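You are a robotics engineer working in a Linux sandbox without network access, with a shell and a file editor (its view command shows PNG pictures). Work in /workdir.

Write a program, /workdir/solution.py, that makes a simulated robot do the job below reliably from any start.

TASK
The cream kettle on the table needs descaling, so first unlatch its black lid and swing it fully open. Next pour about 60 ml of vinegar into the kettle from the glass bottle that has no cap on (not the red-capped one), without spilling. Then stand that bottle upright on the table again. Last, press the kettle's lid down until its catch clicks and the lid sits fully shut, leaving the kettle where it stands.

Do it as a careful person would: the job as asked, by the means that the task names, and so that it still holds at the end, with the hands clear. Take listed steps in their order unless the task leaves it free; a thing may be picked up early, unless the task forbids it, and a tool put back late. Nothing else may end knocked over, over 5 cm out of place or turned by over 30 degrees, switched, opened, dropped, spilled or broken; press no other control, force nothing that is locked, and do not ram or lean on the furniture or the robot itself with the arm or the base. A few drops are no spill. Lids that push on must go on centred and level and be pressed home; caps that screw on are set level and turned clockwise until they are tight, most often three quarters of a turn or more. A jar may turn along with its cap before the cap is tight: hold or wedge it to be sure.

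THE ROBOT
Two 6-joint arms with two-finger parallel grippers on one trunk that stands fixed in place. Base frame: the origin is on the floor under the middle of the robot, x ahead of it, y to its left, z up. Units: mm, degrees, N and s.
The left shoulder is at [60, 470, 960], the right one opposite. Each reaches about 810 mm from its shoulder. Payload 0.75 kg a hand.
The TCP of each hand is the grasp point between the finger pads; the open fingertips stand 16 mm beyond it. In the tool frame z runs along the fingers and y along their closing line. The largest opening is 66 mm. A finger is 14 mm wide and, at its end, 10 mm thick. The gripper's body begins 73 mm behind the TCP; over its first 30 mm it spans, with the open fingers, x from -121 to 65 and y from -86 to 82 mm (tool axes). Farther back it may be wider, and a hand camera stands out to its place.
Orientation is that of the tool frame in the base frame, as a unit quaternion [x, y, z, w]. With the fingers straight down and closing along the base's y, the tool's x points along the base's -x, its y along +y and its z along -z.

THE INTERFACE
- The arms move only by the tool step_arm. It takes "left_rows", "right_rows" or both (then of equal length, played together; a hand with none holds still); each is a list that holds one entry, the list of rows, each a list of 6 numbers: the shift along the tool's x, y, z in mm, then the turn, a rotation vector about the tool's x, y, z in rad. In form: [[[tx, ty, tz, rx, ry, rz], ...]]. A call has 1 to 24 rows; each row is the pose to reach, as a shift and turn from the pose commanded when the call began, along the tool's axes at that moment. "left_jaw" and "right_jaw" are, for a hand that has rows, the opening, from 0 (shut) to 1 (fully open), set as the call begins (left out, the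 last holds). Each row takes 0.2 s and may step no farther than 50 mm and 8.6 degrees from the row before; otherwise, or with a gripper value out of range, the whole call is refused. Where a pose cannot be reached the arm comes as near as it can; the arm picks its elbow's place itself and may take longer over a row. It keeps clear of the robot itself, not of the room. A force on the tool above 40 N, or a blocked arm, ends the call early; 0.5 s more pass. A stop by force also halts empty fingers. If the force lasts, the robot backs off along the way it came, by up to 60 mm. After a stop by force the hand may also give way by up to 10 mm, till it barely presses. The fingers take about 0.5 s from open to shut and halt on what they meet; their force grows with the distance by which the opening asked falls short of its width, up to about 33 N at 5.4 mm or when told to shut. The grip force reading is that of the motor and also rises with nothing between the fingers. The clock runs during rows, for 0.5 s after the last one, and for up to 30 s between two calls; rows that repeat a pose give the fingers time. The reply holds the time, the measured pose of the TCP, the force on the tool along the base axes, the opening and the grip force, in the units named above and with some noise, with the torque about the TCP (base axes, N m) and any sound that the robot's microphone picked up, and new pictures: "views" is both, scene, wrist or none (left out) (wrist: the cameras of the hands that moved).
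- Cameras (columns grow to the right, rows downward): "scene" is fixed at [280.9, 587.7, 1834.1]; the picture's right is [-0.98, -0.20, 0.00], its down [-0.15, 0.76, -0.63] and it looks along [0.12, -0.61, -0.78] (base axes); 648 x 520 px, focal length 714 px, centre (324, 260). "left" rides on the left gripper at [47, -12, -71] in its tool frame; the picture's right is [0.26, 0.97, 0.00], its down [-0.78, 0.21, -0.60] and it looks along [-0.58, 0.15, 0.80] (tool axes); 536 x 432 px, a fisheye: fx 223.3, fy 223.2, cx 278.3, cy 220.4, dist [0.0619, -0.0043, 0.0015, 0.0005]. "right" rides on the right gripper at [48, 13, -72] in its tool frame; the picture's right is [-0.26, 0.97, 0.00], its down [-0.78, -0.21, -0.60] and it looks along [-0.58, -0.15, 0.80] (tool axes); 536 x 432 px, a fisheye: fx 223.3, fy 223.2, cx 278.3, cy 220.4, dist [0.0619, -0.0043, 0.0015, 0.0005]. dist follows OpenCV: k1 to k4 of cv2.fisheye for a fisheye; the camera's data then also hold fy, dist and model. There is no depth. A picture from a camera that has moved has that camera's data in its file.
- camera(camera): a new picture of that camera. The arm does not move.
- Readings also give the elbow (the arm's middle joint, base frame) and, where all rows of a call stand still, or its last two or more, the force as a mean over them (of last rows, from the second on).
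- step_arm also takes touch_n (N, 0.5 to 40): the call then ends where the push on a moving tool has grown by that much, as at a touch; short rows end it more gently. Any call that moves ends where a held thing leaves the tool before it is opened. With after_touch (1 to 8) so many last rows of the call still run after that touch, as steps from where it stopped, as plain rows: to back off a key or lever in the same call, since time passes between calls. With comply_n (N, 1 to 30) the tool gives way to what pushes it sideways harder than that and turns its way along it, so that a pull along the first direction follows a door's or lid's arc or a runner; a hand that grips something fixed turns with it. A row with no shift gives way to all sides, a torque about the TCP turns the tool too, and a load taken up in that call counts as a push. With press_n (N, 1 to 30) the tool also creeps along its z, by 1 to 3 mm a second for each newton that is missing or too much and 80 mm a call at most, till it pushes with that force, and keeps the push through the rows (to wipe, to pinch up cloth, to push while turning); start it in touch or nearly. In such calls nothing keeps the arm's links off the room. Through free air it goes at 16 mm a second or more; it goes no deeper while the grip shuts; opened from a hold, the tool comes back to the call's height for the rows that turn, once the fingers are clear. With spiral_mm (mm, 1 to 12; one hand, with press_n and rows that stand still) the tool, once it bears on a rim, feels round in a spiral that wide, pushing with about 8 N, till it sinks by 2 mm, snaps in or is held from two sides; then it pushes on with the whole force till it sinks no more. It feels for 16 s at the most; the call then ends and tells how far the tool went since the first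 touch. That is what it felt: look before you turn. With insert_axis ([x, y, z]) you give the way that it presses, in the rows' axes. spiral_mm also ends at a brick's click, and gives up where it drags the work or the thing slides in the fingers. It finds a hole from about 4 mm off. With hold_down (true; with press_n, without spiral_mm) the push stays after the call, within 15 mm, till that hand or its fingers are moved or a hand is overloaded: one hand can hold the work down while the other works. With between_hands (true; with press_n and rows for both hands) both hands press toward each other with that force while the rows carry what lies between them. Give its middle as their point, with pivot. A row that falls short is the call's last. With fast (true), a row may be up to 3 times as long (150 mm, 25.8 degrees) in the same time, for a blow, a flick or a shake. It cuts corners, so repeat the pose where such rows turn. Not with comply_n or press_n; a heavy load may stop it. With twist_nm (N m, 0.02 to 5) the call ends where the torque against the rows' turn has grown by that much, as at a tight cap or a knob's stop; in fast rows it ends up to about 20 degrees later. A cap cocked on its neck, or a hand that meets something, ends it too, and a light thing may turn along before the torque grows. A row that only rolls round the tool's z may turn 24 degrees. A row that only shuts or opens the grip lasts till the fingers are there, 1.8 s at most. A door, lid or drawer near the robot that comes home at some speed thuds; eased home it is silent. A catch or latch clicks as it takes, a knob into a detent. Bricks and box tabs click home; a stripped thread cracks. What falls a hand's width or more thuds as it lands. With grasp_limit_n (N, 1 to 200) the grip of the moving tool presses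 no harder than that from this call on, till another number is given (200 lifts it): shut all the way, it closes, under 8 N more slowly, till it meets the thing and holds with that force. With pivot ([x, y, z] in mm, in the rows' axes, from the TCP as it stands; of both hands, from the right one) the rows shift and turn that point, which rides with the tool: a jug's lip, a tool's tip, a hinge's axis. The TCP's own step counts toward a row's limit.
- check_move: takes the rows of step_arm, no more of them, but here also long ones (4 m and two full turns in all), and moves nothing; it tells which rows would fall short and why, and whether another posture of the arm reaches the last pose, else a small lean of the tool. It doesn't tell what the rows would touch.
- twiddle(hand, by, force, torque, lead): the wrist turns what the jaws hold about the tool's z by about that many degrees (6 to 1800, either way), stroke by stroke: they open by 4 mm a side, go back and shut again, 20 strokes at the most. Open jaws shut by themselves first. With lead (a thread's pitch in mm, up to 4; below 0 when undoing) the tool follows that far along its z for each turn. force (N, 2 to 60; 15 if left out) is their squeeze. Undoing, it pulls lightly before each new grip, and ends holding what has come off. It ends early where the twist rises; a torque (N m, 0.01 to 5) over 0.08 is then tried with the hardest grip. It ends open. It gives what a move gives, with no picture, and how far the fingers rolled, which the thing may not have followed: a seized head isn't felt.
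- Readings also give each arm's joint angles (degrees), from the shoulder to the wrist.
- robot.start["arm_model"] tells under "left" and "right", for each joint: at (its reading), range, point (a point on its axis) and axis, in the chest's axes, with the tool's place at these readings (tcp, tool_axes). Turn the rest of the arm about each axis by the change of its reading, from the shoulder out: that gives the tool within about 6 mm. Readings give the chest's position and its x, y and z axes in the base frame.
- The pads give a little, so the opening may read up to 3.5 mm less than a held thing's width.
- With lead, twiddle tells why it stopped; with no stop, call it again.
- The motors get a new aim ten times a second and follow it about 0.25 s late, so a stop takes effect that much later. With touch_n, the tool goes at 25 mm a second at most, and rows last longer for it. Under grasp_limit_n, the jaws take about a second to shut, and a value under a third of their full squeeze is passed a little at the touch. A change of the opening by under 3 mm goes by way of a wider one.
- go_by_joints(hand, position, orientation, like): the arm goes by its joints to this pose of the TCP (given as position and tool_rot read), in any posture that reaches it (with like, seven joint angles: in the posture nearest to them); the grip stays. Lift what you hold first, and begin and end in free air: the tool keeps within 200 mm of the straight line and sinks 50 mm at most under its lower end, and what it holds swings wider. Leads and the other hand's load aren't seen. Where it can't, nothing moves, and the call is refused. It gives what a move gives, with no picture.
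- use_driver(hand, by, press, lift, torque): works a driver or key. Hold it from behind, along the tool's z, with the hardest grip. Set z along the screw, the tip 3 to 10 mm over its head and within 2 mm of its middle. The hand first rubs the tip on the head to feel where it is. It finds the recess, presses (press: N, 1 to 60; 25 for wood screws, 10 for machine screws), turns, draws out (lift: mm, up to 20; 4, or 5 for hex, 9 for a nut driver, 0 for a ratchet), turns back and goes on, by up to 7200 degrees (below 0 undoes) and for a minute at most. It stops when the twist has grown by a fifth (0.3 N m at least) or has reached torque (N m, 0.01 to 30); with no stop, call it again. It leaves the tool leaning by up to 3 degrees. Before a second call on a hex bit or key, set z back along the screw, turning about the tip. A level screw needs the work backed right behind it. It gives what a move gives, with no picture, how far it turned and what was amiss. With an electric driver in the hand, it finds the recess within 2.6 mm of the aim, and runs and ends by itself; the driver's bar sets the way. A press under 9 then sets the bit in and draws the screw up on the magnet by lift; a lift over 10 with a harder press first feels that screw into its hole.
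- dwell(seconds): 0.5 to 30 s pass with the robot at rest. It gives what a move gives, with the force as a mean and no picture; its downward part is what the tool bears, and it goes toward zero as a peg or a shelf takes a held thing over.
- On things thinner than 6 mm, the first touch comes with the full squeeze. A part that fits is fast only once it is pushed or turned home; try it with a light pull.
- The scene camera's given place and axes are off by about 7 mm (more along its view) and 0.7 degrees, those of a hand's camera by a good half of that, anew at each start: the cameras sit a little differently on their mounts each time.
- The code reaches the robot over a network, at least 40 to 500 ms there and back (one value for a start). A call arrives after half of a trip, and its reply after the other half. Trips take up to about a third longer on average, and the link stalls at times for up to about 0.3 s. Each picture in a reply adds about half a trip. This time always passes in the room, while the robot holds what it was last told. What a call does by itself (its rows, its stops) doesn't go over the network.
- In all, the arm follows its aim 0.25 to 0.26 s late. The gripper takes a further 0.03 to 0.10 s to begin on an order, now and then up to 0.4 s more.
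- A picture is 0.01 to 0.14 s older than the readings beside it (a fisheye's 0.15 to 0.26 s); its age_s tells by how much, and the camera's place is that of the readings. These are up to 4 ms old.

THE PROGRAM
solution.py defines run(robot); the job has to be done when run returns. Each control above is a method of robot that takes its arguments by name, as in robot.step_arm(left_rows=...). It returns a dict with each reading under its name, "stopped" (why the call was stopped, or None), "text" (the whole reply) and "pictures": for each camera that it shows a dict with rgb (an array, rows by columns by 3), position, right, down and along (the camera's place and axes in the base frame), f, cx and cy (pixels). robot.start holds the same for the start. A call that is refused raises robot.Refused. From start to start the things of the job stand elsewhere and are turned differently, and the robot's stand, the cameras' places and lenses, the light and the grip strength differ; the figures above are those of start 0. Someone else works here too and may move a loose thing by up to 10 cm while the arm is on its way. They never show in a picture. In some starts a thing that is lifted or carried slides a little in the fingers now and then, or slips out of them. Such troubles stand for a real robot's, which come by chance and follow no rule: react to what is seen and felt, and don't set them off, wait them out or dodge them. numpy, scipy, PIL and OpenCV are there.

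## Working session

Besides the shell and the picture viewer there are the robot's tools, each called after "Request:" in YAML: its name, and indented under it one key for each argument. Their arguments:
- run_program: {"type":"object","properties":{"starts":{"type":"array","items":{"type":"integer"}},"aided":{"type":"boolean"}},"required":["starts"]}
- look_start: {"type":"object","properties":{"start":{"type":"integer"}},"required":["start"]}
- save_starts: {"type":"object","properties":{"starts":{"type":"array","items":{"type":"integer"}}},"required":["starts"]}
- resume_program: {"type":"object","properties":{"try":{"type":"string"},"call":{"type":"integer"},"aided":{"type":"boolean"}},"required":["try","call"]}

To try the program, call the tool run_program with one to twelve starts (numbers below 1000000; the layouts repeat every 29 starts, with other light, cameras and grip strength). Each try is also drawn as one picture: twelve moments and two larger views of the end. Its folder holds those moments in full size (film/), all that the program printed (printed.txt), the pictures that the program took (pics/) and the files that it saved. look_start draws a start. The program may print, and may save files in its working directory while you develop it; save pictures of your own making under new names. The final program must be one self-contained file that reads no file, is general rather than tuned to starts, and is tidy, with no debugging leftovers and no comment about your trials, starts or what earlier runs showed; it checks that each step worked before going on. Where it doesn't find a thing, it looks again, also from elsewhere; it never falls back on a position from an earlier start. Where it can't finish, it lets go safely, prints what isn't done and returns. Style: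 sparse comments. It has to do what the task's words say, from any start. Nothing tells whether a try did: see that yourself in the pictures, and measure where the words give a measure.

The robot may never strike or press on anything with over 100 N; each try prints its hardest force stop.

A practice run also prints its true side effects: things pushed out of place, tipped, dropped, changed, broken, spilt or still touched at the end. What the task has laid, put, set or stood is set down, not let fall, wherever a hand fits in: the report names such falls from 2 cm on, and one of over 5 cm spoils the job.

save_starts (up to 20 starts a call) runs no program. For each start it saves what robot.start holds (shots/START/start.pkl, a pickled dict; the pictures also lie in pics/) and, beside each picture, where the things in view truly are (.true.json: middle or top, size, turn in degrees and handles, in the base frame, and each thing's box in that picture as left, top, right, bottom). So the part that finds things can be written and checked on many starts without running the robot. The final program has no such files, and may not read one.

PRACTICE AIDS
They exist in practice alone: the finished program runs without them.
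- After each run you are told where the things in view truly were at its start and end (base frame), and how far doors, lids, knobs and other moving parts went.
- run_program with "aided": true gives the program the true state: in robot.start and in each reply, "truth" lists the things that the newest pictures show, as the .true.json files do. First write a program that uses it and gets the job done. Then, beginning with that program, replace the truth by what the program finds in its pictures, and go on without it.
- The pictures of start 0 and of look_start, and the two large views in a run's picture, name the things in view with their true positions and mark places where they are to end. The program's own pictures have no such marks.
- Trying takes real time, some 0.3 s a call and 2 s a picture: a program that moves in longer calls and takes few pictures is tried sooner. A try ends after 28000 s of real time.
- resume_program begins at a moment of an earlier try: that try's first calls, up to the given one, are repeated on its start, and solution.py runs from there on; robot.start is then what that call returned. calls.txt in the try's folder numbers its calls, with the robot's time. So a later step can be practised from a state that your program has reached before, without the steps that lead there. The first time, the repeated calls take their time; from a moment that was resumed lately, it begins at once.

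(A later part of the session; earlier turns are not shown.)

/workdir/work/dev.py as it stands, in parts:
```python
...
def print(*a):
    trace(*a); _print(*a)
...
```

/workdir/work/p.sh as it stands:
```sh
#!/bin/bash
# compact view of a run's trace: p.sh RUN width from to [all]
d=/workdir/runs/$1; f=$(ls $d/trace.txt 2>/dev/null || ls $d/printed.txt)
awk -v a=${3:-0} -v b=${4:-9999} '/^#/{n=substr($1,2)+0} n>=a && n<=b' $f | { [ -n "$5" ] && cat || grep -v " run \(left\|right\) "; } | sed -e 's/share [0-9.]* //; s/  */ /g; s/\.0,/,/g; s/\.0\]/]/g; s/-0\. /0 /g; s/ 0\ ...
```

```bash
cd /workdir; work/p.sh 025_start15 200 0 60 | cut -c1-200; echo; work/p.sh 025_start23 200 0 50 | cut -c1-200
```

```text
#1 0s STEP locate
#2 0s FIT locate Kettle merit 0.67 support 113 x [ 0 1.8 9.6 -0.4 -0.1 0.2 -0.5 0.6 0 0 ] setting -0.0 lid -0.0 [484, 77, 918] -71.0 0 [558, -151, 911] 0
#2 0s lid edges [0.63 0.1 ]
#2 0s FIT locate Bottle merit 0.74 support 85 x [ 0.2 -0.1 0.8 0 0 0.1 0 0.9 0 0 ] setting 80.5 lid -0.0 [484, 77, 918] -71.0 0 [558, -151, 911] 0
#2 0s STEP open_lid
#2 0s lid plan 19.24803999895562 right (90, 15, 180)
#7 50s FIT sight Kettle merit 0.57 support 75 x [-0.4 12.1 -6.1 -4.9 -2.4 -2.6 5.4 2.3 0.1 0 ] setting -0.0 lid -0.0 [484, 77, 918] -71.0 0 [558, -151, 911] 0
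#7 50s lid edges [0.73 0.01]
#8 50s FIT sight Kettle merit 0.46 support 61 x [ -2.4 3.2 3.8 -0.2 -0.9 1.9 -12.2 6.3 0 0 ] setting -0.0 lid -0.0 [484, 77, 918] -71.0 0 [558, -151, 911] 0
#8 50s lid edges [0.5 0.04]
#10 56s FIT track Kettle merit 0.41 support 52 x [-0.7 0.6 0.1 0 -0.1 0.2 0 0 0 0 ] setting -0.0 lid -0.0 [484, 77, 918] -71.0 0 [558, -151, 911] 0
#12 59s FIT track Kettle merit 0.39 support 46 x [ 1.7 -0.4 0 0.2 -0.3 0.1 0 0 0 0 ] setting -0.0 lid -0.0 [484, 77, 918] -71.0 0 [558, -151, 911] 0
#14 63s FIT track Kettle merit 0.40 support 41 x [-0.2 0.1 -0.7 0.2 0.4 -0.2 0 0 0 0 ] setting 0.0 lid -0.0 [484, 77, 918] -71.0 0 [558, -151, 911] 0
#17 71s FIT watch Kettle merit 0.60 support 80 x [ 0.2 -0.1 -0.2 -0.2 0 0.1 0 0 0 -3.8] setting 8.5 lid 9.7 [484, 77, 918] -72.0 0 [558, -151, 911] 0
#17 71s swung 12 seen 8.5 dragged [-0.2 -0.5 0.2] 23.4 9.7 [[484, 77, 918], -72, 0]
#19 75s FIT watch Kettle merit 0.57 support 90 x [0 0.2 0 -0.4 -0.2 0.8 0 0 0 -2.5] setting 18.9 lid 20.6 [484, 77, 918] -72.0 0 [558, -151, 911] 0
#19 75s swung 21 seen 18.9 dragged [ 0.3 -2.2 0 ] 23.3 20.6 [[484, 77, 918], -72, 0]
#21 79s FIT watch Kettle merit 0.58 support 75 x [-0.1 0.1 0.2 -0.6 -0.4 1. 0 0 0 -2.1] setting 28.0 lid 27.1 [484, 78, 918] -72.0 0 [558, -151, 911] 0
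#21 79s swung 30 seen 28.0 dragged [ 1.1 -4.6 -0.7] 23.2 27.1 [[484, 78, 918], -72, 0]
#23 82s FIT watch Kettle merit 0.61 support 83 x [ 0.1 -0.1 -0.5 0.2 -0.1 0.1 0 0 0 -5.8] setting 33.7 lid 33.4 [484, 78, 918] -72.0 0 [558, -151, 911] 0
#23 82s swung 40 seen 33.7 dragged [ 1.2 -4.3 -0.2] 22.7 33.4 [[484, 78, 918], -72, 0]
#25 86s FIT watch Kettle merit 0.63 support 84 x [ 0.8 -0.5 -0.4 0.3 -0.2 -0.5 0 0 0 -1.7] setting 42.5 lid 40.1 [484, 79, 919] -72.0 1 [558, -151, 911] 0
#25 86s swung 44 seen 42.5 dragged [ 0.9 -2.6 0 ] 22.7 40.1 [[484, 79, 919], -72, 1]
#27 89s FIT watch Kettle merit 0.58 support 75 x [ 1.6 -0.6 -0.8 0.4 0.1 0.2 0 0 0 -1.8] setting 51.6 lid 48.6 [484, 80, 919] -73.0 1 [558, -151, 911] 0
#27 89s swung 53 seen 51.6 dragged [-0.8 -1.4 1. ] 22.4 48.6 [[484, 80, 919], -73, 1]
#29 93s FIT watch Kettle merit 0.57 support 71 x [ 1.1 -0.5 -0.2 0.4 -0.3 0.3 0 0 0 -1.4] setting 61.7 lid 56.9 [483, 81, 919] -75.0 1 [558, -151, 911] 0
#29 93s swung 63 seen 61.7 dragged [-1.4 -0.4 1. ] 22.3 56.9 [[483, 81, 919], -75, 1]
#31 96s FIT watch Kettle merit 0.56 support 70 x [ 2.1 -0.3 0.5 0.2 0 1.1 0 0 0 -1.2] setting 72.7 lid 67.9 [483, 84, 920] -76.0 2 [558, -151, 911] 0
#31 96s swung 74 seen 72.7 dragged [-3.6 -0.6 0.6] 22.2 67.9 [[483, 84, 920], -76, 2]
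#33 100s FIT watch Kettle merit 0.59 support 77 x [ 0.3 -0.2 -0.2 0.1 0 0.3 0 0 0 -0.8] setting 78.5 lid 73.1 [483, 84, 920] -76.0 2 [558, -151, 911] 0
#33 100s swung 79 seen 78.5 dragged [-3.8 -0.6 0.7] 22.2 73.1 [[483, 84, 920], -76, 2]
#35 103s FIT watch Kettle merit 0.61 support 81 x [ 1.1 -0.9 -1.7 0.3 0.3 0.7 0 0 0 0.8] setting 82.8 lid 79.5 [483, 84, 920] -76.0 2 [558, -151, 911] 0
#35 103s swung 82 seen 82.8 dragged [-5.6 0.5 2.8] 21.8 79.5 [[483, 84, 920], -76, 2]
#37 108s eased 5 22.1
#38 110s eased 2 22.2
#39 112s eased 1 22.3
#40 114s HEARD ['heard: click']
#40 114s let go [-0.4 -1.3 0.4]
#42 116s lid edges [0.65 0.37]
#42 116s FIT watch Kettle merit 0.60 support 75 x [-0.1 1.7 1.2 -1. 0.4 -0.1 0 0 0 -2.3] setting -2.3 lid -0.0 [481, 83, 918] -76.0 0 [558, -151, 911] 0
#45 121s lid edges [0.67 0.13]
#45 121s FIT watch Kettle merit 0.60 support 75 x [-0.4 0.1 0.8 -0.1 0.2 0 0 0 0 -1.7] setting -1.7 lid -0.0 [481, 83, 918] -76.0 0 [558, -151, 911] 0
#45 121s Trouble: the lid did not stay open
#45 121s STEP recover
#49 141s STEP locate
#50 141s FIT locate Kettle merit 0.69 support 116 x [ 0.1 1.8 9.5 -0.4 -0.1 0.2 -0.4 0.6 0 0 ] setting -0.0 lid -0.0 [481, 83, 918] -76.0 0 [558, -151, 911] 0
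#50 141s lid edges [0.62 0.1 ]
#50 141s FIT locate Bottle merit 0.74 support 84 x [ 0.2 -0.1 1. 0 0 0.1 0 0.9 0 0 ] setting 80.5 lid -0.0 [481, 83, 918] -76.0 0 [558, -151, 911] 0
#50 141s STEP open_lid
#50 141s lid plan 28.60202766697739 left (80, 25, 180)
#54 185s FIT sight Kettle merit 0.63 support 107 x [-2.7 1.1 -2.8 -0.6 -0.6 1.7 -7.5 8.6 -0.2 0 ] setting -0.0 lid -0.0 [481, 83, 918] -76.0 0 [558, -151, 911] 0
#54 185s lid edges [0.77 0.02]
#55 185s FIT sight Kettle merit 0.47 support 71 x [-10. -6.5 2.8 4.1 -3.4 -4.2 6.6 -19.6 -1.1 0 ] setting 0.0 lid -0.0 [481, 83, 918] -76.0 0 [558, -151, 911] 0
#55 185s lid edges [0.56 0.07]
#57 191s FIT track Kettle merit 0.45 support 59 x [ 0.6 1.5 -0.8 -0.1 -0.1 -0.5 0 0 0 0 ] setting -0.0 lid -0.0 [481, 83, 918] -76.0 0 [558, -151, 911] 0
#59 194s FIT track Kettle merit 0.47 support 57 x [ 2.4 2.5 0.4 0.1 0.2 0 0 0 0 0 ] setting -0.0 lid -0.0 [481, 83, 918] -76.0 0 [558, -151, 911] 0

#1 0s STEP locate
#2 0s FIT locate Kettle merit 0.45 support 88 x [-0.1 -0.4 -1.7 -0.2 0.1 -0.2 0.1 -0.1 -0.2 0 ] setting -0.0 lid -0.0 [419, 101, 918] -132.0 0 [366, -150, 911] 0
#2 0s lid edges [0.58 0.24]
#2 0s FIT locate Bottle merit 0.71 support 80 x [ 0.3 0 -0.6 0 0 0.2 0.9 0.2 0 0.5] setting 81.0 lid -0.0 [419, 101, 918] -132.0 0 [366, -150, 911] 0
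#2 0s STEP open_lid
#2 0s lid plan 15.950839584087609 left (90, 70, 0)
#6 44s FIT sight Kettle merit 0.59 support 93 x [ 0.6 -1.6 6.7 -0.7 0.2 -1.2 0.2 -20.3 -0.2 0 ] setting -0.0 lid -0.0 [419, 101, 918] -132.0 0 [366, -150, 911] 0
#6 44s lid edges [0.71 0.13]
#7 44s FIT sight Kettle merit 0.55 support 94 x [-0.8 -0.5 -3. 3.7 -2.9 0.5 1.5 0.6 0.4 0 ] setting 0.0 lid -0.0 [419, 101, 918] -132.0 0 [366, -150, 911] 0
#7 44s lid edges [0.4 0.01]
#9 50s FIT track Kettle merit 0.53 support 79 x [ 3.5 2.7 2.4 0.1 0.4 -0.3 0 0 0 0 ] setting 0.0 lid -0.0 [419, 101, 918] -132.0 0 [366, -150, 911] 0
#12 53s FIT track Kettle merit 0.51 support 68 x [ 1.3 2.1 0.8 -0.1 0 -0.3 0 0 0 0 ] setting -0.0 lid -0.0 [419, 101, 918] -132.0 0 [366, -150, 911] 0
#14 57s FIT track Kettle merit 0.44 support 54 x [ 0.8 1.7 -0.3 0 0.1 -0.3 0 0 0 0 ] setting -0.0 lid -0.0 [419, 101, 918] -132.0 0 [366, -150, 911] 0
#17 63s FIT watch Kettle merit 0.57 support 91 x [ 0.3 0.2 0.3 0.2 -0.1 0.2 0 0 0 -2.2] setting 10.1 lid 9.0 [419, 101, 918] -132.0 0 [366, -150, 911] 0
#17 63s swung 12 seen 10.1 dragged [ 0 0 -0.5] 23.4 9.0 [[419, 101, 918], -132, 0]
#19 67s FIT watch Kettle merit 0.56 support 93 x [0 0.4 -0.1 -0.3 0 -0.2 0 0 0 -3. ] setting 19.7 lid 18.1 [419, 101, 918] -132.0 0 [366, -150, 911] 0
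#19 67s swung 23 seen 19.7 dragged [0 -0.9 -0.4] 23.3 18.1 [[419, 101, 918], -132, 0]
#21 70s FIT watch Kettle merit 0.56 support 94 x [ 0 -0.3 0 -0.3 0.1 -0.1 0 0 0 -3.3] setting 27.4 lid 26.3 [419, 101, 918] -132.0 0 [366, -150, 911] 0
#21 70s swung 31 seen 27.4 dragged [-0.3 -1. -0.2] 22.9 26.3 [[419, 101, 918], -132, 0]
#23 74s FIT watch Kettle merit 0.57 support 95 x [-0.1 -0.1 -0.3 0 0.1 -0.2 0 0 0 -1.2] setting 37.9 lid 36.0 [419, 101, 918] -132.0 0 [366, -150, 911] 0
#23 74s swung 39 seen 37.9 dragged [-0.5 -0.8 0.2] 22.9 36.0 [[419, 101, 918], -132, 0]
#25 78s FIT watch Kettle merit 0.56 support 93 x [-0.2 -0.1 -0.4 -0.3 0.1 -0.1 0 0 0 -1.9] setting 48.0 lid 46.4 [419, 101, 918] -132.0 0 [366, -150, 911] 0
#25 78s swung 50 seen 48.0 dragged [-0.3 -1.2 0.7] 23.0 46.4 [[419, 101, 918], -132, 0]
#27 82s FIT watch Kettle merit 0.56 support 94 x [-0.2 0.1 -0.9 -0.8 0.1 -0.6 0 0 0 -3.4] setting 57.2 lid 56.3 [419, 101, 918] -132.0 0 [366, -150, 911] 0
#27 82s swung 61 seen 57.2 dragged [-0.4 -2.3 1.6] 23.0 56.3 [[419, 101, 918], -132, 0]
#29 85s FIT watch Kettle merit 0.55 support 92 x [0 0.1 0 -0.4 -0.1 -0.2 0 0 0 -1.8] setting 65.1 lid 64.6 [419, 101, 918] -132.0 0 [366, -150, 911] 0
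#29 85s swung 67 seen 65.1 dragged [-0.1 -2.9 1.4] 23.0 64.6 [[419, 101, 918], -132, 0]
#31 89s FIT watch Kettle merit 0.52 support 86 x [ 0.5 0.1 0.3 -0.1 0 0.1 0 0 0 -0.6] setting 74.9 lid 73.9 [419, 101, 918] -132.0 0 [366, -150, 911] 0
#31 89s swung 76 seen 74.9 dragged [-0.7 -3.4 1.1] 22.3 73.9 [[419, 101, 918], -132, 0]
#33 93s FIT watch Kettle merit 0.51 support 83 x [-0.2 0.5 0.5 -0.4 -0.3 0.1 0 0 0 0.2] setting 82.2 lid 82.0 [419, 101, 918] -132.0 0 [366, -150, 911] 0
#33 93s swung 82 seen 82.2 dragged [ 0.1 -4.8 0.3] 22.2 82.0 [[419, 101, 918], -132, 0]
#35 97s eased 5 22.2
#36 100s eased 2 22.3
#37 102s eased 1 22.3
#38 104s HEARD ['heard: click']
#38 104s let go [ 0.8 -2.1 2.2]
#40 105s lid edges [0.72 0.08]
#40 105s FIT watch Kettle merit 0.57 support 91 x [ 0.3 -1. 0.6 2. 0.2 0.8 0 0 0 -0.6] setting -0.6 lid -0.0 [419, 101, 918] -132.0 0 [366, -150, 911] 0
#43 110s lid edges [0.75 0.07]
#43 110s FIT watch Kettle merit 0.59 support 91 x [0 0 0.1 0.3 -0.1 0.1 0 0 0 0 ] setting -0.0 lid -0.0 [419, 101, 918] -132.0 0 [366, -150, 911] 0
#43 110s Trouble: the lid did not stay open
#43 110s STEP recover
#47 130s STEP locate
#48 130s FIT locate Kettle merit 0.46 support 89 x [-0.1 0 0.2 -0.1 0.1 -0.1 -0.1 0 -0.2 0 ] setting -0.0 lid -0.0 [419, 101, 918] -132.0 0 [366, -150, 911] 0
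#48 130s lid edges [0.53 0.26]
#48 130s FIT locate Bottle merit 0.71 support 80 x [ 0.3 0 -0.6 0 0 0.1 0.9 0.2 0 0.5] setting 81.0 lid -0.0 [419, 101, 918] -132.0 0 [366, -150, 911] 0
#48 130s STEP open_lid
#48 130s lid plan 16.635451741064447 left (30, 70, 180)
```

```bash
cd /workdir; grep -E "STEP|Trouble|pour plan|GAUGED|POURING|doubted|slid|aim moves|set down" runs/025_start23/trace.txt | cut -c1-150 | awk '!/slid/ || /slid \[ *-?[0-9]*\.[0-9]* .*/' | grep -v "slid.*in all \[0. 0. 0. 0. 0. 0.\]" | head -120
```

```text
#1 0s STEP locate
#2 0s STEP open_lid
#43 110s Trouble: the lid did not stay open
#43 110s STEP recover
#47 130s STEP locate
#48 130s STEP open_lid
#98 270s STEP locate
#99 270s STEP take_bottle
#118 325s slid [ 1.3 -0.   0.2  0.  -0.1 -0. ] in all [-0. -0. -0.  0.  0.  0.] 56.6
#118 325s STEP gauge
#120 331s slid [ 2.1 -0.   0.2  0.  -0.3 -0. ] in all [-0. -0. -0.  0.  0.  0.] 56.5
#123 342s doubted 84.72187115681055
#125 351s slid [ 2.3  0.   0.2  0.  -0.4 -0. ] in all [-0. -0. -0.  0.  0.  0.] 56.5
#127 357s GAUGED 80.3 mm, 0.0 ml after tilt None
#127 357s STEP try_pour
#127 357s pour plan (70, 90, 350) [ 52.  25.  60. -57.  30.  59.] 25.37113622161946
#130 372s pour plan (300, -90, 350) [ 66.  23.  64.  37.  19. -37.] 5.191964137421254
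#135 394s slid [ 1.4 -0.   3.3  0.   0.4 -0. ] in all [-0. -0. -0.  0.  0.  0.] 56.4
#136 394s aim moves [-5.5 -3.8 -5.1] 2.4
#140 403s slid [ 2.3 -0.   0.1 -0.   1.6  0. ] in all [ 1.4 -0.   3.3  0.   0.4  0. ] 56.0
#141 403s aim moves [ 4.2 -0.3  4. ] 1.5
#144 410s slid [ 5.9 -0.   0.1 -0.   3.1  0. ] in all [ 1.4 -0.   3.3  0.   0.4  0. ] 56.0
#145 410s aim moves [-1.  -1.1 -0.3] 0.4
#151 421s POURING 83.7 read 83.75 true (84, 100.0, 84.2, [325.0, 139.0, 1174.0])
#154 432s STEP gauge
#157 445s slid [ 6.7  0.   4.3 -0.   0.2  0. ] in all [ 7.4 -0.   3.3 -0.   3.5  0. ] 56.0
#159 455s slid [ 0.8 -0.  -3.1 -0.   2.5  0. ] in all [14.2 -0.   7.6 -0.   3.7  0. ] 56.0
#161 462s slid [ 0.1 -0.   0.1 -0.  -0.1  0. ] in all [15.3 -0.   3.8 -0.   6.3  0. ] 56.0
#164 472s GAUGED 76.2 mm, 9.4 ml after tilt 83.75376940166956
#164 472s STEP stand_bottle
#167 483s slid [ 0.  -0.   0.2 -0.  -0.1  0. ] in all [15.3 -0.   3.8 -0.   6.3  0. ] 56.0
#169 488s slid [ 1.5 -0.   0.1 -0.  -0.6  0. ] in all [15.3 -0.   3.8 -0.   6.3  0. ] 56.0
#180 501s set down -7 [ 0.8  0.9 -0.7] [-5.4 -6.8 11.5] {'name': 'vinegar bottle', 'centre': [367.0, -149.0, 912.0], 'size': [58.0, 58.0, 183.0], 'yaw
#187 517s STEP locate
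#188 517s STEP take_bottle
#208 568s slid [-0.3 -0.  -0.2 -0.   0.1 -0. ] in all [-0.  0.  0.  0.  0.  0.] 55.8
#208 568s STEP try_pour
#213 585s slid [-0.7 -0.   0.5  0.   0.2 -0. ] in all [-0.  0.  0.  0.  0.  0.] 55.8
#214 585s aim moves [-5.2 -6.7 -5.5] 1.3
#218 594s slid [ 0.5 -0.  -0.1  0.   0.2 -0. ] in all [-0.  0.  0.  0.  0.  0.] 55.8
#219 594s aim moves [-2.2  2.4  7.4] 2.1
#222 601s slid [-1.2 -0.  -0.4 -0.   0.8  0. ] in all [-0.  0.  0.  0.  0.  0.] 55.8
#223 601s aim moves [ 0.8 -0.7 -2.7] 0.6
#228 612s POURING 85.72 read 85.54 true (83, 103.0, 83.25, [324.0, 140.0, 1169.0])
#231 624s STEP gauge
#234 637s slid [15.4 -0.   0.9  0.   2.7 -0. ] in all [-0.  0.  0.  0.  0.  0.] 55.8
#236 647s slid [ 2.4 -0.   0.3 -0.   0.3 -0. ] in all [15.4  0.   0.9  0.   2.7 -0. ] 55.8
#239 657s GAUGED 74.9 mm, 12.3 ml after tilt 85.53860247114588
#239 657s STEP stand_bottle
#242 668s slid [ 2.6 -0.   0.3  0.   0.3 -0. ] in all [15.4  0.   0.9  0.   2.7 -0. ] 55.8
#244 672s slid [ 3.9 -0.   1.3  0.  -1.  -0. ] in all [15.4  0.   0.9  0.   2.7 -0. ] 55.8
#256 686s set down -7 [1.8 0.4 1.9] [-7.7 -5.3 13. ] {'name': 'vinegar bottle', 'centre': [370.0, -147.0, 911.0], 'size': [58.0, 58.0, 183.0], 'yaw': 
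#263 705s STEP locate
#264 705s STEP take_bottle
#283 760s slid [ 0.  -0.   0.  -0.   0.1  0. ] in all [-0.  0.  0.  0.  0.  0.] 55.9
#283 760s STEP try_pour
#288 777s slid [11.4 -0.  -0.4 -0.   3.6 -0. ] in all [-0.  0.  0.  0.  0.  0.] 55.9
#289 777s aim moves [-5.6 -1.9 -1.5] 0.6
#293 786s slid [ 1.3 -0.  -0.7 -0.   0.4  0. ] in all [11.4  0.  -0.4 -0.   3.6  0. ] 55.9
#294 786s aim moves [-2.  -4.4  0.8] 0.5
#297 792s slid [ 0.1 -0.  -0.5 -0.   0.5  0. ] in all [11.4  0.  -0.4 -0.   3.6  0. ] 55.9
#298 792s aim moves [-0.4 -1.5 -2.9] 0.6
#304 805s POURING 87.32 read 87.57 true (86, 94.0, 86.2, [325.0, 139.0, 1169.0])
#307 816s STEP gauge
#310 829s slid [ 9.9  0.   5.7 -0.   5.4  0. ] in all [11.4  0.  -0.4 -0.   3.6  0. ] 55.9
#312 840s slid [ 2.1 -0.  -4.2 -0.   3.3 -0. ] in all [21.2  0.   4.2  0.   9.   0. ] 55.9
#314 849s slid [ 0.4  0.   1.4  0.  -1.4  0. ] in all [23.5  0.  -1.2  0.  12.3  0. ] 55.9
#317 860s GAUGED 62.7 mm, 40.0 ml after tilt 87.56729058469644
#317 860s STEP stand_bottle
#320 870s slid [ 0.5  0.   1.5  0.  -1.6  0. ] in all [23.5  0.  -1.2  0.  12.3  0. ] 55.9
#322 875s slid [-3.8  0.   4.1  0.  -3.5  0. ] in all [23.5  0.  -1.2  0.  12.3  0. ] 55.9
#332 887s set down -4 [1.3 1.7 3.2] [-8.4 -5.7 10.5] {'name': 'vinegar bottle', 'centre': [369.0, -148.0, 912.0], 'size': [58.0, 58.0, 183.0], 'yaw': 
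#339 904s STEP locate
#340 904s STEP take_bottle
#359 959s slid [-0.5 -0.   0.   0.   0.1 -0. ] in all [-0.  0.  0.  0.  0.  0.] 55.7
#359 959s STEP try_pour
#364 976s slid [-0.  -0.   0.5 -0.  -0.1  0. ] in all [-0.  0.  0.  0.  0.  0.] 55.7
#365 976s aim moves [-0.5  1.1  3.9] 2.1
#369 984s slid [-1.4 -0.  -0.2  0.   0.4 -0. ] in all [-0.  0.  0.  0.  0.  0.] 55.7
#370 984s aim moves [ -6.6 -10.   -5.9] 0.3
#373 991s slid [-2.7 -0.  -0.4 -0.   0.8 -0. ] in all [-0.  0.  0.  0.  0.  0.] 55.7
#374 991s aim moves [-1.1 -1.9 -0.7] 0.9
#380 1003s POURING 87.59 read 88.0 true (87, 92.0, 86.85, [324.0, 139.0, 1170.0])
#383 1015s STEP gauge
#386 1028s slid [-0.1 -0.  -0.1  0.   0.1 -0. ] in all [-0.  0.  0.  0.  0.  0.] 55.7
#389 1039s GAUGED 59.5 mm, 47.4 ml after tilt 87.99795200610492
#389 1039s STEP try_pour
#396 1058s slid [ 1.9 -0.  -0.3 -0.   1.1  0. ] in all [-0.  0.  0.  0.  0.  0.] 55.7
#397 1058s aim moves [2.1 0.8 2. ] 0.6
#400 1065s slid [ 0.4 -0.  -0.6 -0.   1.5  0. ] in all [-0.  0.  0.  0.  0.  0.] 55.7
#401 1065s aim moves [ 2.7 -0.8  2.8] 0.7
#407 1079s POURING 88.86 read 89.0 true (88, 89.0, 87.8, [322.0, 140.0, 1168.0])
#410 1091s STEP gauge
#413 1098s slid [ 1.7 -0.  -0.3 -0.   1.   0. ] in all [-0.  0.  0.  0.  0.  0.] 55.7
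#416 1108s GAUGED 50.5 mm, 67.9 ml after tilt 88.99593021429453
#416 1108s STEP stand_bottle
#419 1117s slid [ 2.5 -0.  -0.2 -0.   0.8  0. ] in all [-0.  0.  0.  0.  0.  0.] 55.7
#421 1121s slid [ 2.5 -0.   0.  -0.   0.6  0. ] in all [-0.  0.  0.  0.  0.  0.] 55.7
#432 1134s set down -4 [0.8 0.3 2.8] [-6.2 -6.4 11.3] {'name': 'vinegar bottle', 'centre': [368.0, -148.0, 912.0], 'size': [58.0, 58.0, 183.0], 'yaw':
#439 1150s STEP locate
#440 1150s STEP shut_lid
#483 1266s STEP leave
```

```bash
cd /workdir; cat work/r_rel.py; python3 work/r_rel.py 2>&1 | cut -c1-220 | tail -50; cat work/r_rel2.py
```

```text
import glob,re
for d in sorted(glob.glob('/workdir/runs/02[1-9]_*/trace.txt')):
    L=open(d).read().split('\n'); plan=None; step=None; sw=[]
    for i,l in enumerate(L):
        if 'STEP' in l: step=l.split()[-1]; sw=[]
        if 'lid plan' in l: plan=' '.join(l.split()[5:])
        if ' swung ' in l: sw.append(l)
        if 'let go' in l and step=='open_lid':
            m=[re.search(r'seen ([-\d.]+) dragged (\[.*?\]) ([\d.]+) ([-\d.]+) (\[\[.*)',s) for s in sw]
            fell='click' in L[i-1]
            run=[x for x in L[i-3:i] if ' run ' in x][-1]
            print(d.split('/')[-2],plan,'FELL' if fell else '    ','true',[x.group(4) for x in m[-3:]],'open',m[0].group(3),m[-1].group(3),run.split('open')[-1],'drag',m[-1].group(2),m[-1].group(5)[-22:], l.split('go')[-1]); step=None
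021_start12 left (90, 25, 180)      true ['64.9', '73.5', '82.0'] open 23.3 23.2  23.2 drag [0.4 0.3 1.1] 9.0, 918.0], -95.0, 0]  [-0.1 -0.1  0. ]
021_start13 left (90, 20, 180)      true ['69.8', '76.2', '82.0'] open 23.4 23.1  23.1 drag [ 0.1 -0.2  1. ] 7.0, 918.0], -94.0, 0]  [-0.   0.8 -0.1]
021_start14 left (170, 80, 0)      true ['66.3', '76.3', '82.0'] open 23.2 23.1  23.1 drag [6.7 1.2 0.5] 48.0, 919.0], 85.0, 1]  [ 0.5 -1.3  1.9]
021_start8 right (90, 20, 180)      true ['74.5', '81.9', '82.0'] open 23.4 22.9  22.9 drag [ 5.8 -1.5  0.4] 2.0, 919.0], -82.0, 2]  [1.2 0.9 0.4]
023_start14 left (170, 80, 0)      true ['63.3', '74.3', '82.0'] open 23.3 23.2  23.2 drag [5.8 1.5 0.8] 48.0, 918.0], 85.0, 1]  [ 0.1 -0.3  0.5]
023_start15 right (90, 15, 180) FELL true ['61.7', '71.6', '82.0'] open 23.4 22.8  23.2 drag [1.1 0.2 1.4] 9.0, 918.0], -72.0, 0]  [-0.   0.4  0.1]
023_start15 right (90, 15, 180)      true ['61.5', '74.2', '82.0'] open 23.7 23.1  23.1 drag [ 3.6 -2.8  1.3] 6.0, 918.0], -73.0, 0]  [0.2 0.1 0.1]
023_start16 left (90, 15, 180)      true ['59.0', '70.5', '82.0'] open 23.4 23.4  23.4 drag [1.3 0.3 1. ] 2.0, 918.0], -87.0, 0]  [ 0.  -0.2 -0. ]
023_start17 left (220, 70, 180)      true ['60.8', '71.2', '80.5'] open 23.2 23.2  23.2 drag [ 0.6 -1.2  1.3] 38.0, 918.0], 57.0, 0]  [1.4 0.9 0.7]
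023_start18 right (90, 25, 180)      true ['81.3', '82.0', '82.0'] open 23.4 22.3  22.3 drag [7.9 1.2 0.1] 32.0, 918.0], -6.0, 0]  [ 0.4 -2.1 -0.1]
023_start19 left (310, 20, 180)      true ['59.1', '70.2', '80.3'] open 23.4 23.4  23.4 drag [ 2.8 -0.4  2. ] 07.0, 918.0], 78.0, 0]  [ 0.4 -0.9  0.2]
024_start16 left (90, 15, 180)      true ['60.0', '71.2', '82.0'] open 22.9 22.9  22.9 drag [1.9 0.4 0.6] 2.0, 918.0], -87.0, 0]  [-0.1 -0.1  0.1]
024_start20 left (270, 40, 180)      true ['60.7', '72.9', '82.0'] open 23.5 23.2  23.2 drag [4.1 2.2 1.6] 2.0, 919.0], 139.0, 1]  [ 0.7 -0.3  0.1]
024_start21 left (110, 70, 180)      true ['61.0', '73.1', '82.0'] open 23.3 23.1  23.1 drag [ 4.4 -0.9  1. ] 92.0, 918.0], 78.0, 0]  [ 0.3  0.8 -0.2]
024_start22 right (70, 15, 180)      true ['64.6', '74.1', '82.0'] open 23.2 23.3  23.3 drag [ 4.2 -2.1 -0.1] 6.0, 918.0], -81.0, 0]  [ 2.7  0.3 -0. ]
024_start23 left (50, 80, 0) FELL true ['68.4', '74.8', '82.0'] open 23.1 22.2  22.2 drag [ 2.8 -3.2  0.1] .0, 918.0], -131.0, 0]  [-0.8  0.9 -0.1]
024_start23 left (100, 60, 0) FELL true ['64.1', '73.2', '82.0'] open 23.4 22.1  22.0 drag [ 1.7 -3.8  0.5] .0, 918.0], -130.0, 0]  [-0.1 -0.2  0.2]
024_start23 left (110, 40, 180)      true ['71.4', '77.4', '82.0'] open 23.5 23.3  23.0 drag [ 2.8 -2.7  0.3] .0, 918.0], -128.0, 0]  [-0.6  0.6  0.4]
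024_start24 right (100, 25, 180)      true ['60.7', '72.9', '82.0'] open 23.2 23.4  23.4 drag [ 2.7  0.9 -0.6] 9.0, 918.0], -23.0, 0]  [ 1.1 -1.9 -0.1]
024_start25 left (270, 25, 180)      true ['63.5', '73.0', '81.6'] open 23.1 22.8  22.8 drag [ 0.1  1.5 -0.1] 71.0, 918.0], 15.0, 0]  [ 0.1  0.3 -0.3]
024_start26 right (100, 30, 180)      true ['73.0', '78.7', '82.0'] open 23.3 23.2  23.2 drag [9.6 3.4 1.4] 2.0, 918.0], -33.0, 0]  [ 1.1 -2.6  0.6]
024_start27 right (100, 15, 180) FELL true ['53.5', '64.1', '74.7'] open 23.3 23.2  23.3 drag [-3.8  2.2  1.2] 1.0, 918.0], -11.0, 0]  [ 0.6 -1.3  0.3]
024_start27 left (270, 15, 180)      true ['59.5', '72.5', '82.0'] open 23.2 23.2  23.2 drag [-0.5  1.3 -0.5] 1.0, 918.0], -11.0, 0]  [-0.1  0.1  0. ]
024_start28 left (150, 60, 180)      true ['67.1', '75.2', '82.0'] open 23.3 23.4  23.4 drag [3.2 2.1 1.3] 77.0, 918.0], 80.0, 0]  [-0.8 -1.5 -1.8]
Traceback (most recent call last):
  File "/workdir/work/r_rel.py", line 11, in <module>
    run=[x for x in L[i-3:i] if ' run ' in x][-1]
        ~~~~~~~~~~~~~~~~~~~~~~~~~~~~~~~~~~~~~^^^^
IndexError: list index out of range
import glob,re
for d in sorted(glob.glob('/workdir/runs/02[1-9]_*/trace.txt')):
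    L=open(d).read().split('\n'); plan=None; step=None; sw=[]
    for i,l in enumerate(L):
        if 'STEP' in l: step=l.split()[-1]; sw=[]
        if 'lid plan' in l: plan=' '.join(l.split()[5:])
        if ' swung ' in l: sw.append(l)
        if 'let go' in l and step=='open_lid':
            m=[re.search(r'seen ([-\d.]+) dragged (\[.*?\]) ([\d.]+) ([-\d.]+) (\[\[.*)',s) for s in sw]
            after=[re.search(r'setting ([-\d.]+) lid ([-\d.]+)',x).groups() for x in L[i:i+12] if 'FIT watch' in x]
            print(d.split('/')[-2],plan,'err',' '.join('%4.1f'%(float(x.group(1))-float(x.group(4))) for x in m),after); step=None
```

```bash
cd /workdir; ls runs/025_start23/pics | head -40; cat work/v7.py; cat work/v6.py
```

```text
000_left.json
000_left.png
000_right.json
000_right.png
000_scene.json
000_scene.png
001_scene.json
001_scene.png
007_right.json
007_right.png
008_left.json
008_left.png
011_left.json
011_left.png
014_left.json
014_left.png
017_left.json
017_left.png
021_right.json
021_right.png
023_right.json
023_right.png
026_right.json
026_right.png
028_right.json
028_right.png
031_right.json
031_right.png
033_right.json
033_right.png
036_right.json
036_right.png
038_right.json
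038_right.png
041_right.json
041_right.png
050_right.json
050_right.png
053_right.json
053_right.png
from u2 import *
ims=[]
for spec in sys.argv[1:]:
    run,c,*k=spec.split(':'); LOG,FITS=load_run(run); Fs=[F for F in FITS if F['call']+1==int(c)]; F=Fs[int(k[0]) if k else -1]
    f=fit_of(LOG,F); ims.append(overlay(f,536,crop=False,text='%s %s %s %.2f'%(run,c,F['tag'],F['merit']))[:432])
ims=[cv2.copyMakeBorder(i,0,432-i.shape[0],0,536-i.shape[1],0) for i in ims]
ims+=[ims[0]*0]*(-len(ims)%3)
cv2.imwrite('v4.jpg',np.vstack([np.hstack(ims[i:i+3]) for i in range(0,len(ims),3)]),[1,92])
from u2 import *
run=sys.argv[1]; a,b=int(sys.argv[2]),int(sys.argv[3]); size=int(sys.argv[4]) if len(sys.argv)>4 else 500
LOG,FITS=load_run(run); ims=[]
for F in FITS:
    if a<=F['call']+1<=b:
        im=overlay(fit_of(LOG,F),size,pad=45,text='%d %s %.2f %.1f'%(F['call']+1,F['tag'],F['merit'],F['setting0']+F['x'][9]))
        ims.append(cv2.copyMakeBorder(im,0,size-im.shape[0],0,size-im.shape[1],0))
n=1600//size; ims+=[ims[0]*0]*(-len(ims)%n)
cv2.imwrite('v4.jpg',np.vstack([np.hstack(ims[i:i+n]) for i in range(0,len(ims),n)]),[1,92])
```

```bash
cd /workdir; sed -n 28,42p runs/025_start23/calls.txt | cut -c1-250; python3 - <<'E'
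import cv2,numpy as np
ims=[]
for r,n in (('025_start23','017_left'),('025_start23','021_right'),('025_start23','041_right')):
    im=cv2.imread(f'/workdir/runs/{r}/pics/{n}.png'); ims.append((255*(im/255.)**.7).astype(np.uint8))
cv2.imwrite('/workdir/work/v4.jpg',cv2.resize(np.hstack(ims),None,fx=1.2,fy=1.2,interpolation=cv2.INTER_CUBIC))
E
```

```text
28 85.7 s camera
29 89.1 s step_arm
30 89.2 s camera
31 93.2 s step_arm
32 93.2 s camera
33 95.7 s step_arm
34 97.9 s step_arm
35 100.0 s step_arm
36 102.2 s step_arm
37 104.0 s step_arm
38 105.5 s step_arm
39 105.6 s camera
40 109.6 s step_arm
41 110.6 s step_arm
42 110.6 s camera
```

View /workdir/work/v4.jpg

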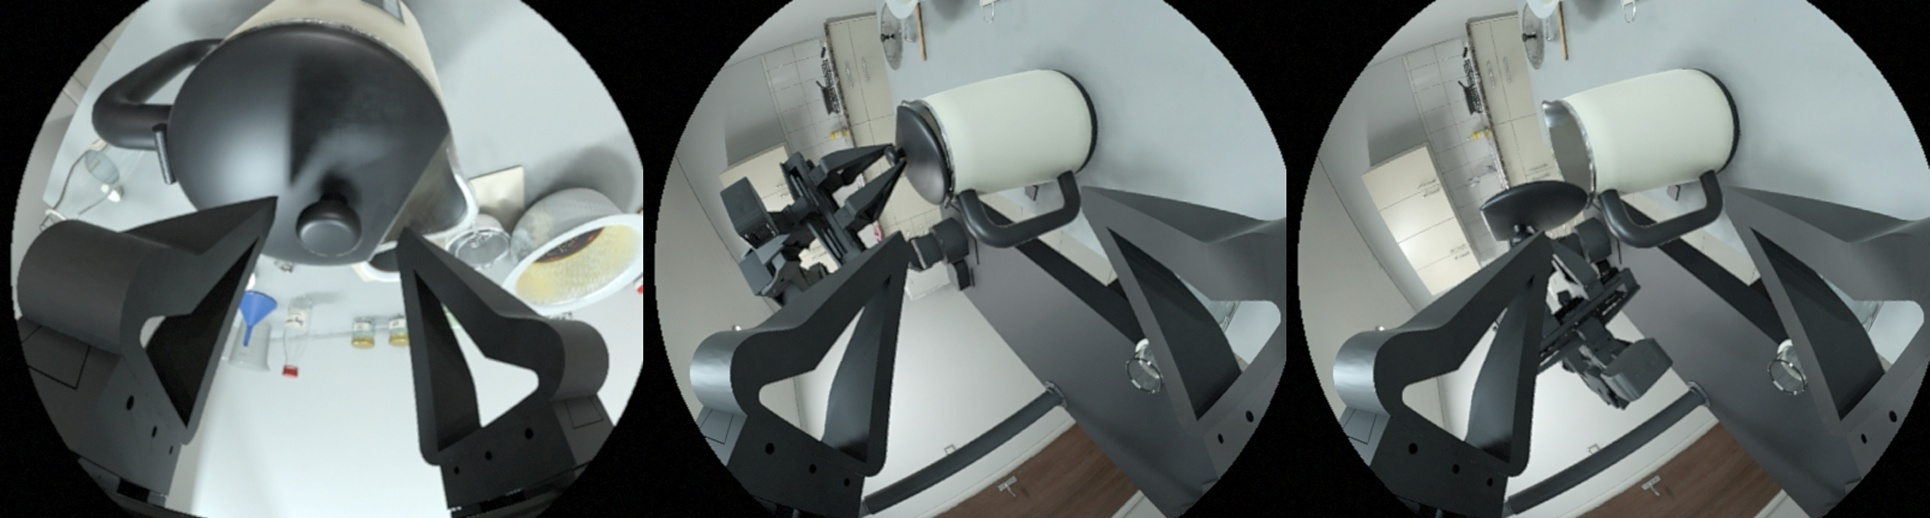

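```bash
cd /workdir; cat > solution.py <<'E'
def run(robot):
    def lid(r):
        return [(t.get('now'), t.get('centre'), t.get('tilt'), t.get('foot_top_z')) for t in r.get('truth') or [] if t['name'] in ('kettle lid', 'kettle')]
    still = [[[0.0] * 6] * 3]
    r = robot.camera(camera='left'); print(lid(r), r['left_opening'], r['left_position'])
    for o in (27, 32, 38, 46, 56):
        r = robot.step_arm(left_rows=still, left_jaw=o / 66, grasp_limit_n=200, views='wrist')
        print(o, lid(r), r['left_opening'], r['left_position'], 'click' in r['text'])
E
```

```text
(no output)
```

Request:
resume_program:
  try: "025_start23"
  call: 36
  aided: true

```text
start 23: the program crashed; ended at 102 s after 1 calls; force stops 0; side effects: kettle lid is still touched; picture: runs/026_start23/film.png
truly, at the start (base frame, mm): kettle lid middle [438.0, 121.0, 1019.0], turned to -0.0 degrees (shut 0.0, open 82.0); vinegar bottle middle [366.0, -150.0, 911.0], turned -83.0 degrees; kettle middle [419.0, 101.0, 918.0], turned -132.0 degrees; lid middle [400.0, -300.0, 828.0], turned -90.0 degrees; kettle switch middle [331.0, 148.0, 842.0], turned to -0.0 degrees (shut 0.0, open 14.0)
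truly, at the end (base frame, mm): kettle lid middle [405.0, 84.0, 1076.0], turned to 81.8 degrees (shut 0.0, open 82.0); vinegar bottle middle [366.0, -150.0, 911.0], turned -83.0 degrees; kettle middle [419.0, 101.0, 918.0], turned -132.0 degrees; work table top [680.0, 200.0, 820.0], turned -90.0 degrees; kettle switch middle [331.0, 147.0, 842.0], turned to 0.0 degrees (shut 0.0, open 14.0); teaspoon middle [660.0, -145.0, 827.0], turned 10.0 degrees; right table drawer middle [471.0, -115.0, 721.0], slid to 0.0 (shut 0.0, open 320.0); side plate middle [645.0, -290.0, 830.0], turned -90.0 degrees; small bowl middle [726.0, 74.0, 845.0], turned 92.0 degrees; lid middle [860.0, -200.0, 998.0], turned -102.0 degrees; chopping board middle [728.0, 135.0, 822.0], turned 92.0 degrees; sauce bottle middle [860.0, -200.0, 911.0], turned -102.0 degrees
truly, parts that move: kettle lid turns from 0 (shut) to 82 (open) degrees: -0 at the start, -0 to 82 on the way, 81.8 at the end; kettle switch turns from 0 (shut) to 14 (open) degrees: -0 at the start, -0 to -0 on the way, 0 at the end; right table drawer slides from 0 (shut) to 320 (open) mm: 0 at the start, 0 to 0 on the way, 0 at the end
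Traceback (most recent call last):
  File "solution.py", line 5, in run
    r = robot.camera(camera='left'); print(lid(r), r['left_opening'], r['left_position'])
                                                   ~^^^^^^^^^^^^^^^^
KeyError: 'left_opening'
```

```bash
cd /workdir; sed -i "s/print(lid(r), r\['left_opening'\], r\['left_position'\])$/print(lid(r))/" solution.py; cat solution.py
```

```text
def run(robot):
    def lid(r):
        return [(t.get('now'), t.get('centre'), t.get('tilt'), t.get('foot_top_z')) for t in r.get('truth') or [] if t['name'] in ('kettle lid', 'kettle')]
    still = [[[0.0] * 6] * 3]
    r = robot.camera(camera='left'); print(lid(r))
    for o in (27, 32, 38, 46, 56):
        r = robot.step_arm(left_rows=still, left_jaw=o / 66, grasp_limit_n=200, views='wrist')
        print(o, lid(r), r['left_opening'], r['left_position'], 'click' in r['text'])
```

Request:
resume_program:
  try: "025_start23"
  call: 36
  aided: true

```text
start 23: the program ran to its end; ended at 108 s after 6 calls; force stops 0; side effects: none; picture: runs/027_start23/film.png
truly, at the start (base frame, mm): kettle lid middle [438.0, 121.0, 1019.0], turned to -0.0 degrees (shut 0.0, open 82.0); vinegar bottle middle [366.0, -150.0, 911.0], turned -83.0 degrees; kettle middle [419.0, 101.0, 918.0], turned -132.0 degrees; lid middle [400.0, -300.0, 828.0], turned -90.0 degrees; kettle switch middle [331.0, 148.0, 842.0], turned to -0.0 degrees (shut 0.0, open 14.0)
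truly, at the end (base frame, mm): kettle lid middle [438.0, 121.0, 1019.0], turned to -0.0 degrees (shut 0.0, open 82.0); vinegar bottle middle [366.0, -150.0, 911.0], turned -83.0 degrees; kettle middle [419.0, 101.0, 918.0], turned -132.0 degrees; work table top [680.0, 200.0, 820.0], turned -90.0 degrees; kettle switch middle [331.0, 147.0, 842.0], turned to 0.0 degrees (shut 0.0, open 14.0); teaspoon middle [660.0, -145.0, 827.0], turned 10.0 degrees; right table drawer middle [471.0, -115.0, 721.0], slid to 0.0 (shut 0.0, open 320.0); side plate middle [645.0, -290.0, 830.0], turned -90.0 degrees; small bowl middle [726.0, 74.0, 845.0], turned 92.0 degrees; lid middle [860.0, -200.0, 998.0], turned -102.0 degrees; chopping board middle [728.0, 135.0, 822.0], turned 92.0 degrees; sauce bottle middle [860.0, -200.0, 911.0], turned -102.0 degrees; steel strainer middle [687.0, 205.0, 851.0], turned -173.0 degrees
truly, parts that move: kettle lid turns from 0 (shut) to 82 (open) degrees: -0 at the start, -0 to 81.8 on the way, -0 at the end; kettle switch turns from 0 (shut) to 14 (open) degrees: -0 at the start, -0 to -0 on the way, 0 at the end; right table drawer slides from 0 (shut) to 320 (open) mm: 0 at the start, 0 to 0 on the way, 0 at the end
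[(81.8, [405.0, 84.0, 1076.0], None, None), (None, [419.0, 101.0, 918.0], 0, [820.0, 1016.0])]
27 [(-0.0, [438.0, 121.0, 1019.0], None, None), (None, [419.0, 101.0, 918.0], 0, [820.0, 1016.0])] 27.6 [379.3, 54.4, 1109.2] True
32 [(-0.0, [438.0, 121.0, 1019.0], None, None), (None, [419.0, 101.0, 918.0], 0, [820.0, 1016.0])] 32.5 [379.4, 54.4, 1109.1] False
38 [(-0.0, [438.0, 121.0, 1019.0], None, None), (None, [419.0, 101.0, 918.0], 0, [820.0, 1016.0])] 38.5 [379.4, 54.5, 1109.1] False
46 [(-0.0, [438.0, 121.0, 1019.0], None, None), (None, [419.0, 101.0, 918.0], 0, [820.0, 1016.0])] 46.2 [379.5, 54.5, 1109.1] False
56 [(-0.0, [438.0, 121.0, 1019.0], None, None), (None, [419.0, 101.0, 918.0], 0, [820.0, 1016.0])] 56.4 [379.5, 54.5, 1109.1] False
```

```bash
cd /workdir; ls runs/027_start23/pics | tail -14; python3 - <<'E'
import cv2,numpy as np,glob
fs=sorted(glob.glob('/workdir/runs/027_start23/pics/*_left.png'))[-6:-3]
ims=[(255*(cv2.imread(f)/255.)**.55).astype(np.uint8) for f in fs]
cv2.imwrite('/workdir/work/v4.jpg',cv2.resize(np.hstack(ims),None,fx=1.2,fy=1.2,interpolation=cv2.INTER_CUBIC))
E
```

```text
049_left.json
049_left.png
050_left.json
050_left.png
051_left.json
051_left.png
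052_left.json
052_left.png
054_left.json
054_left.png
055_left.json
055_left.png
```

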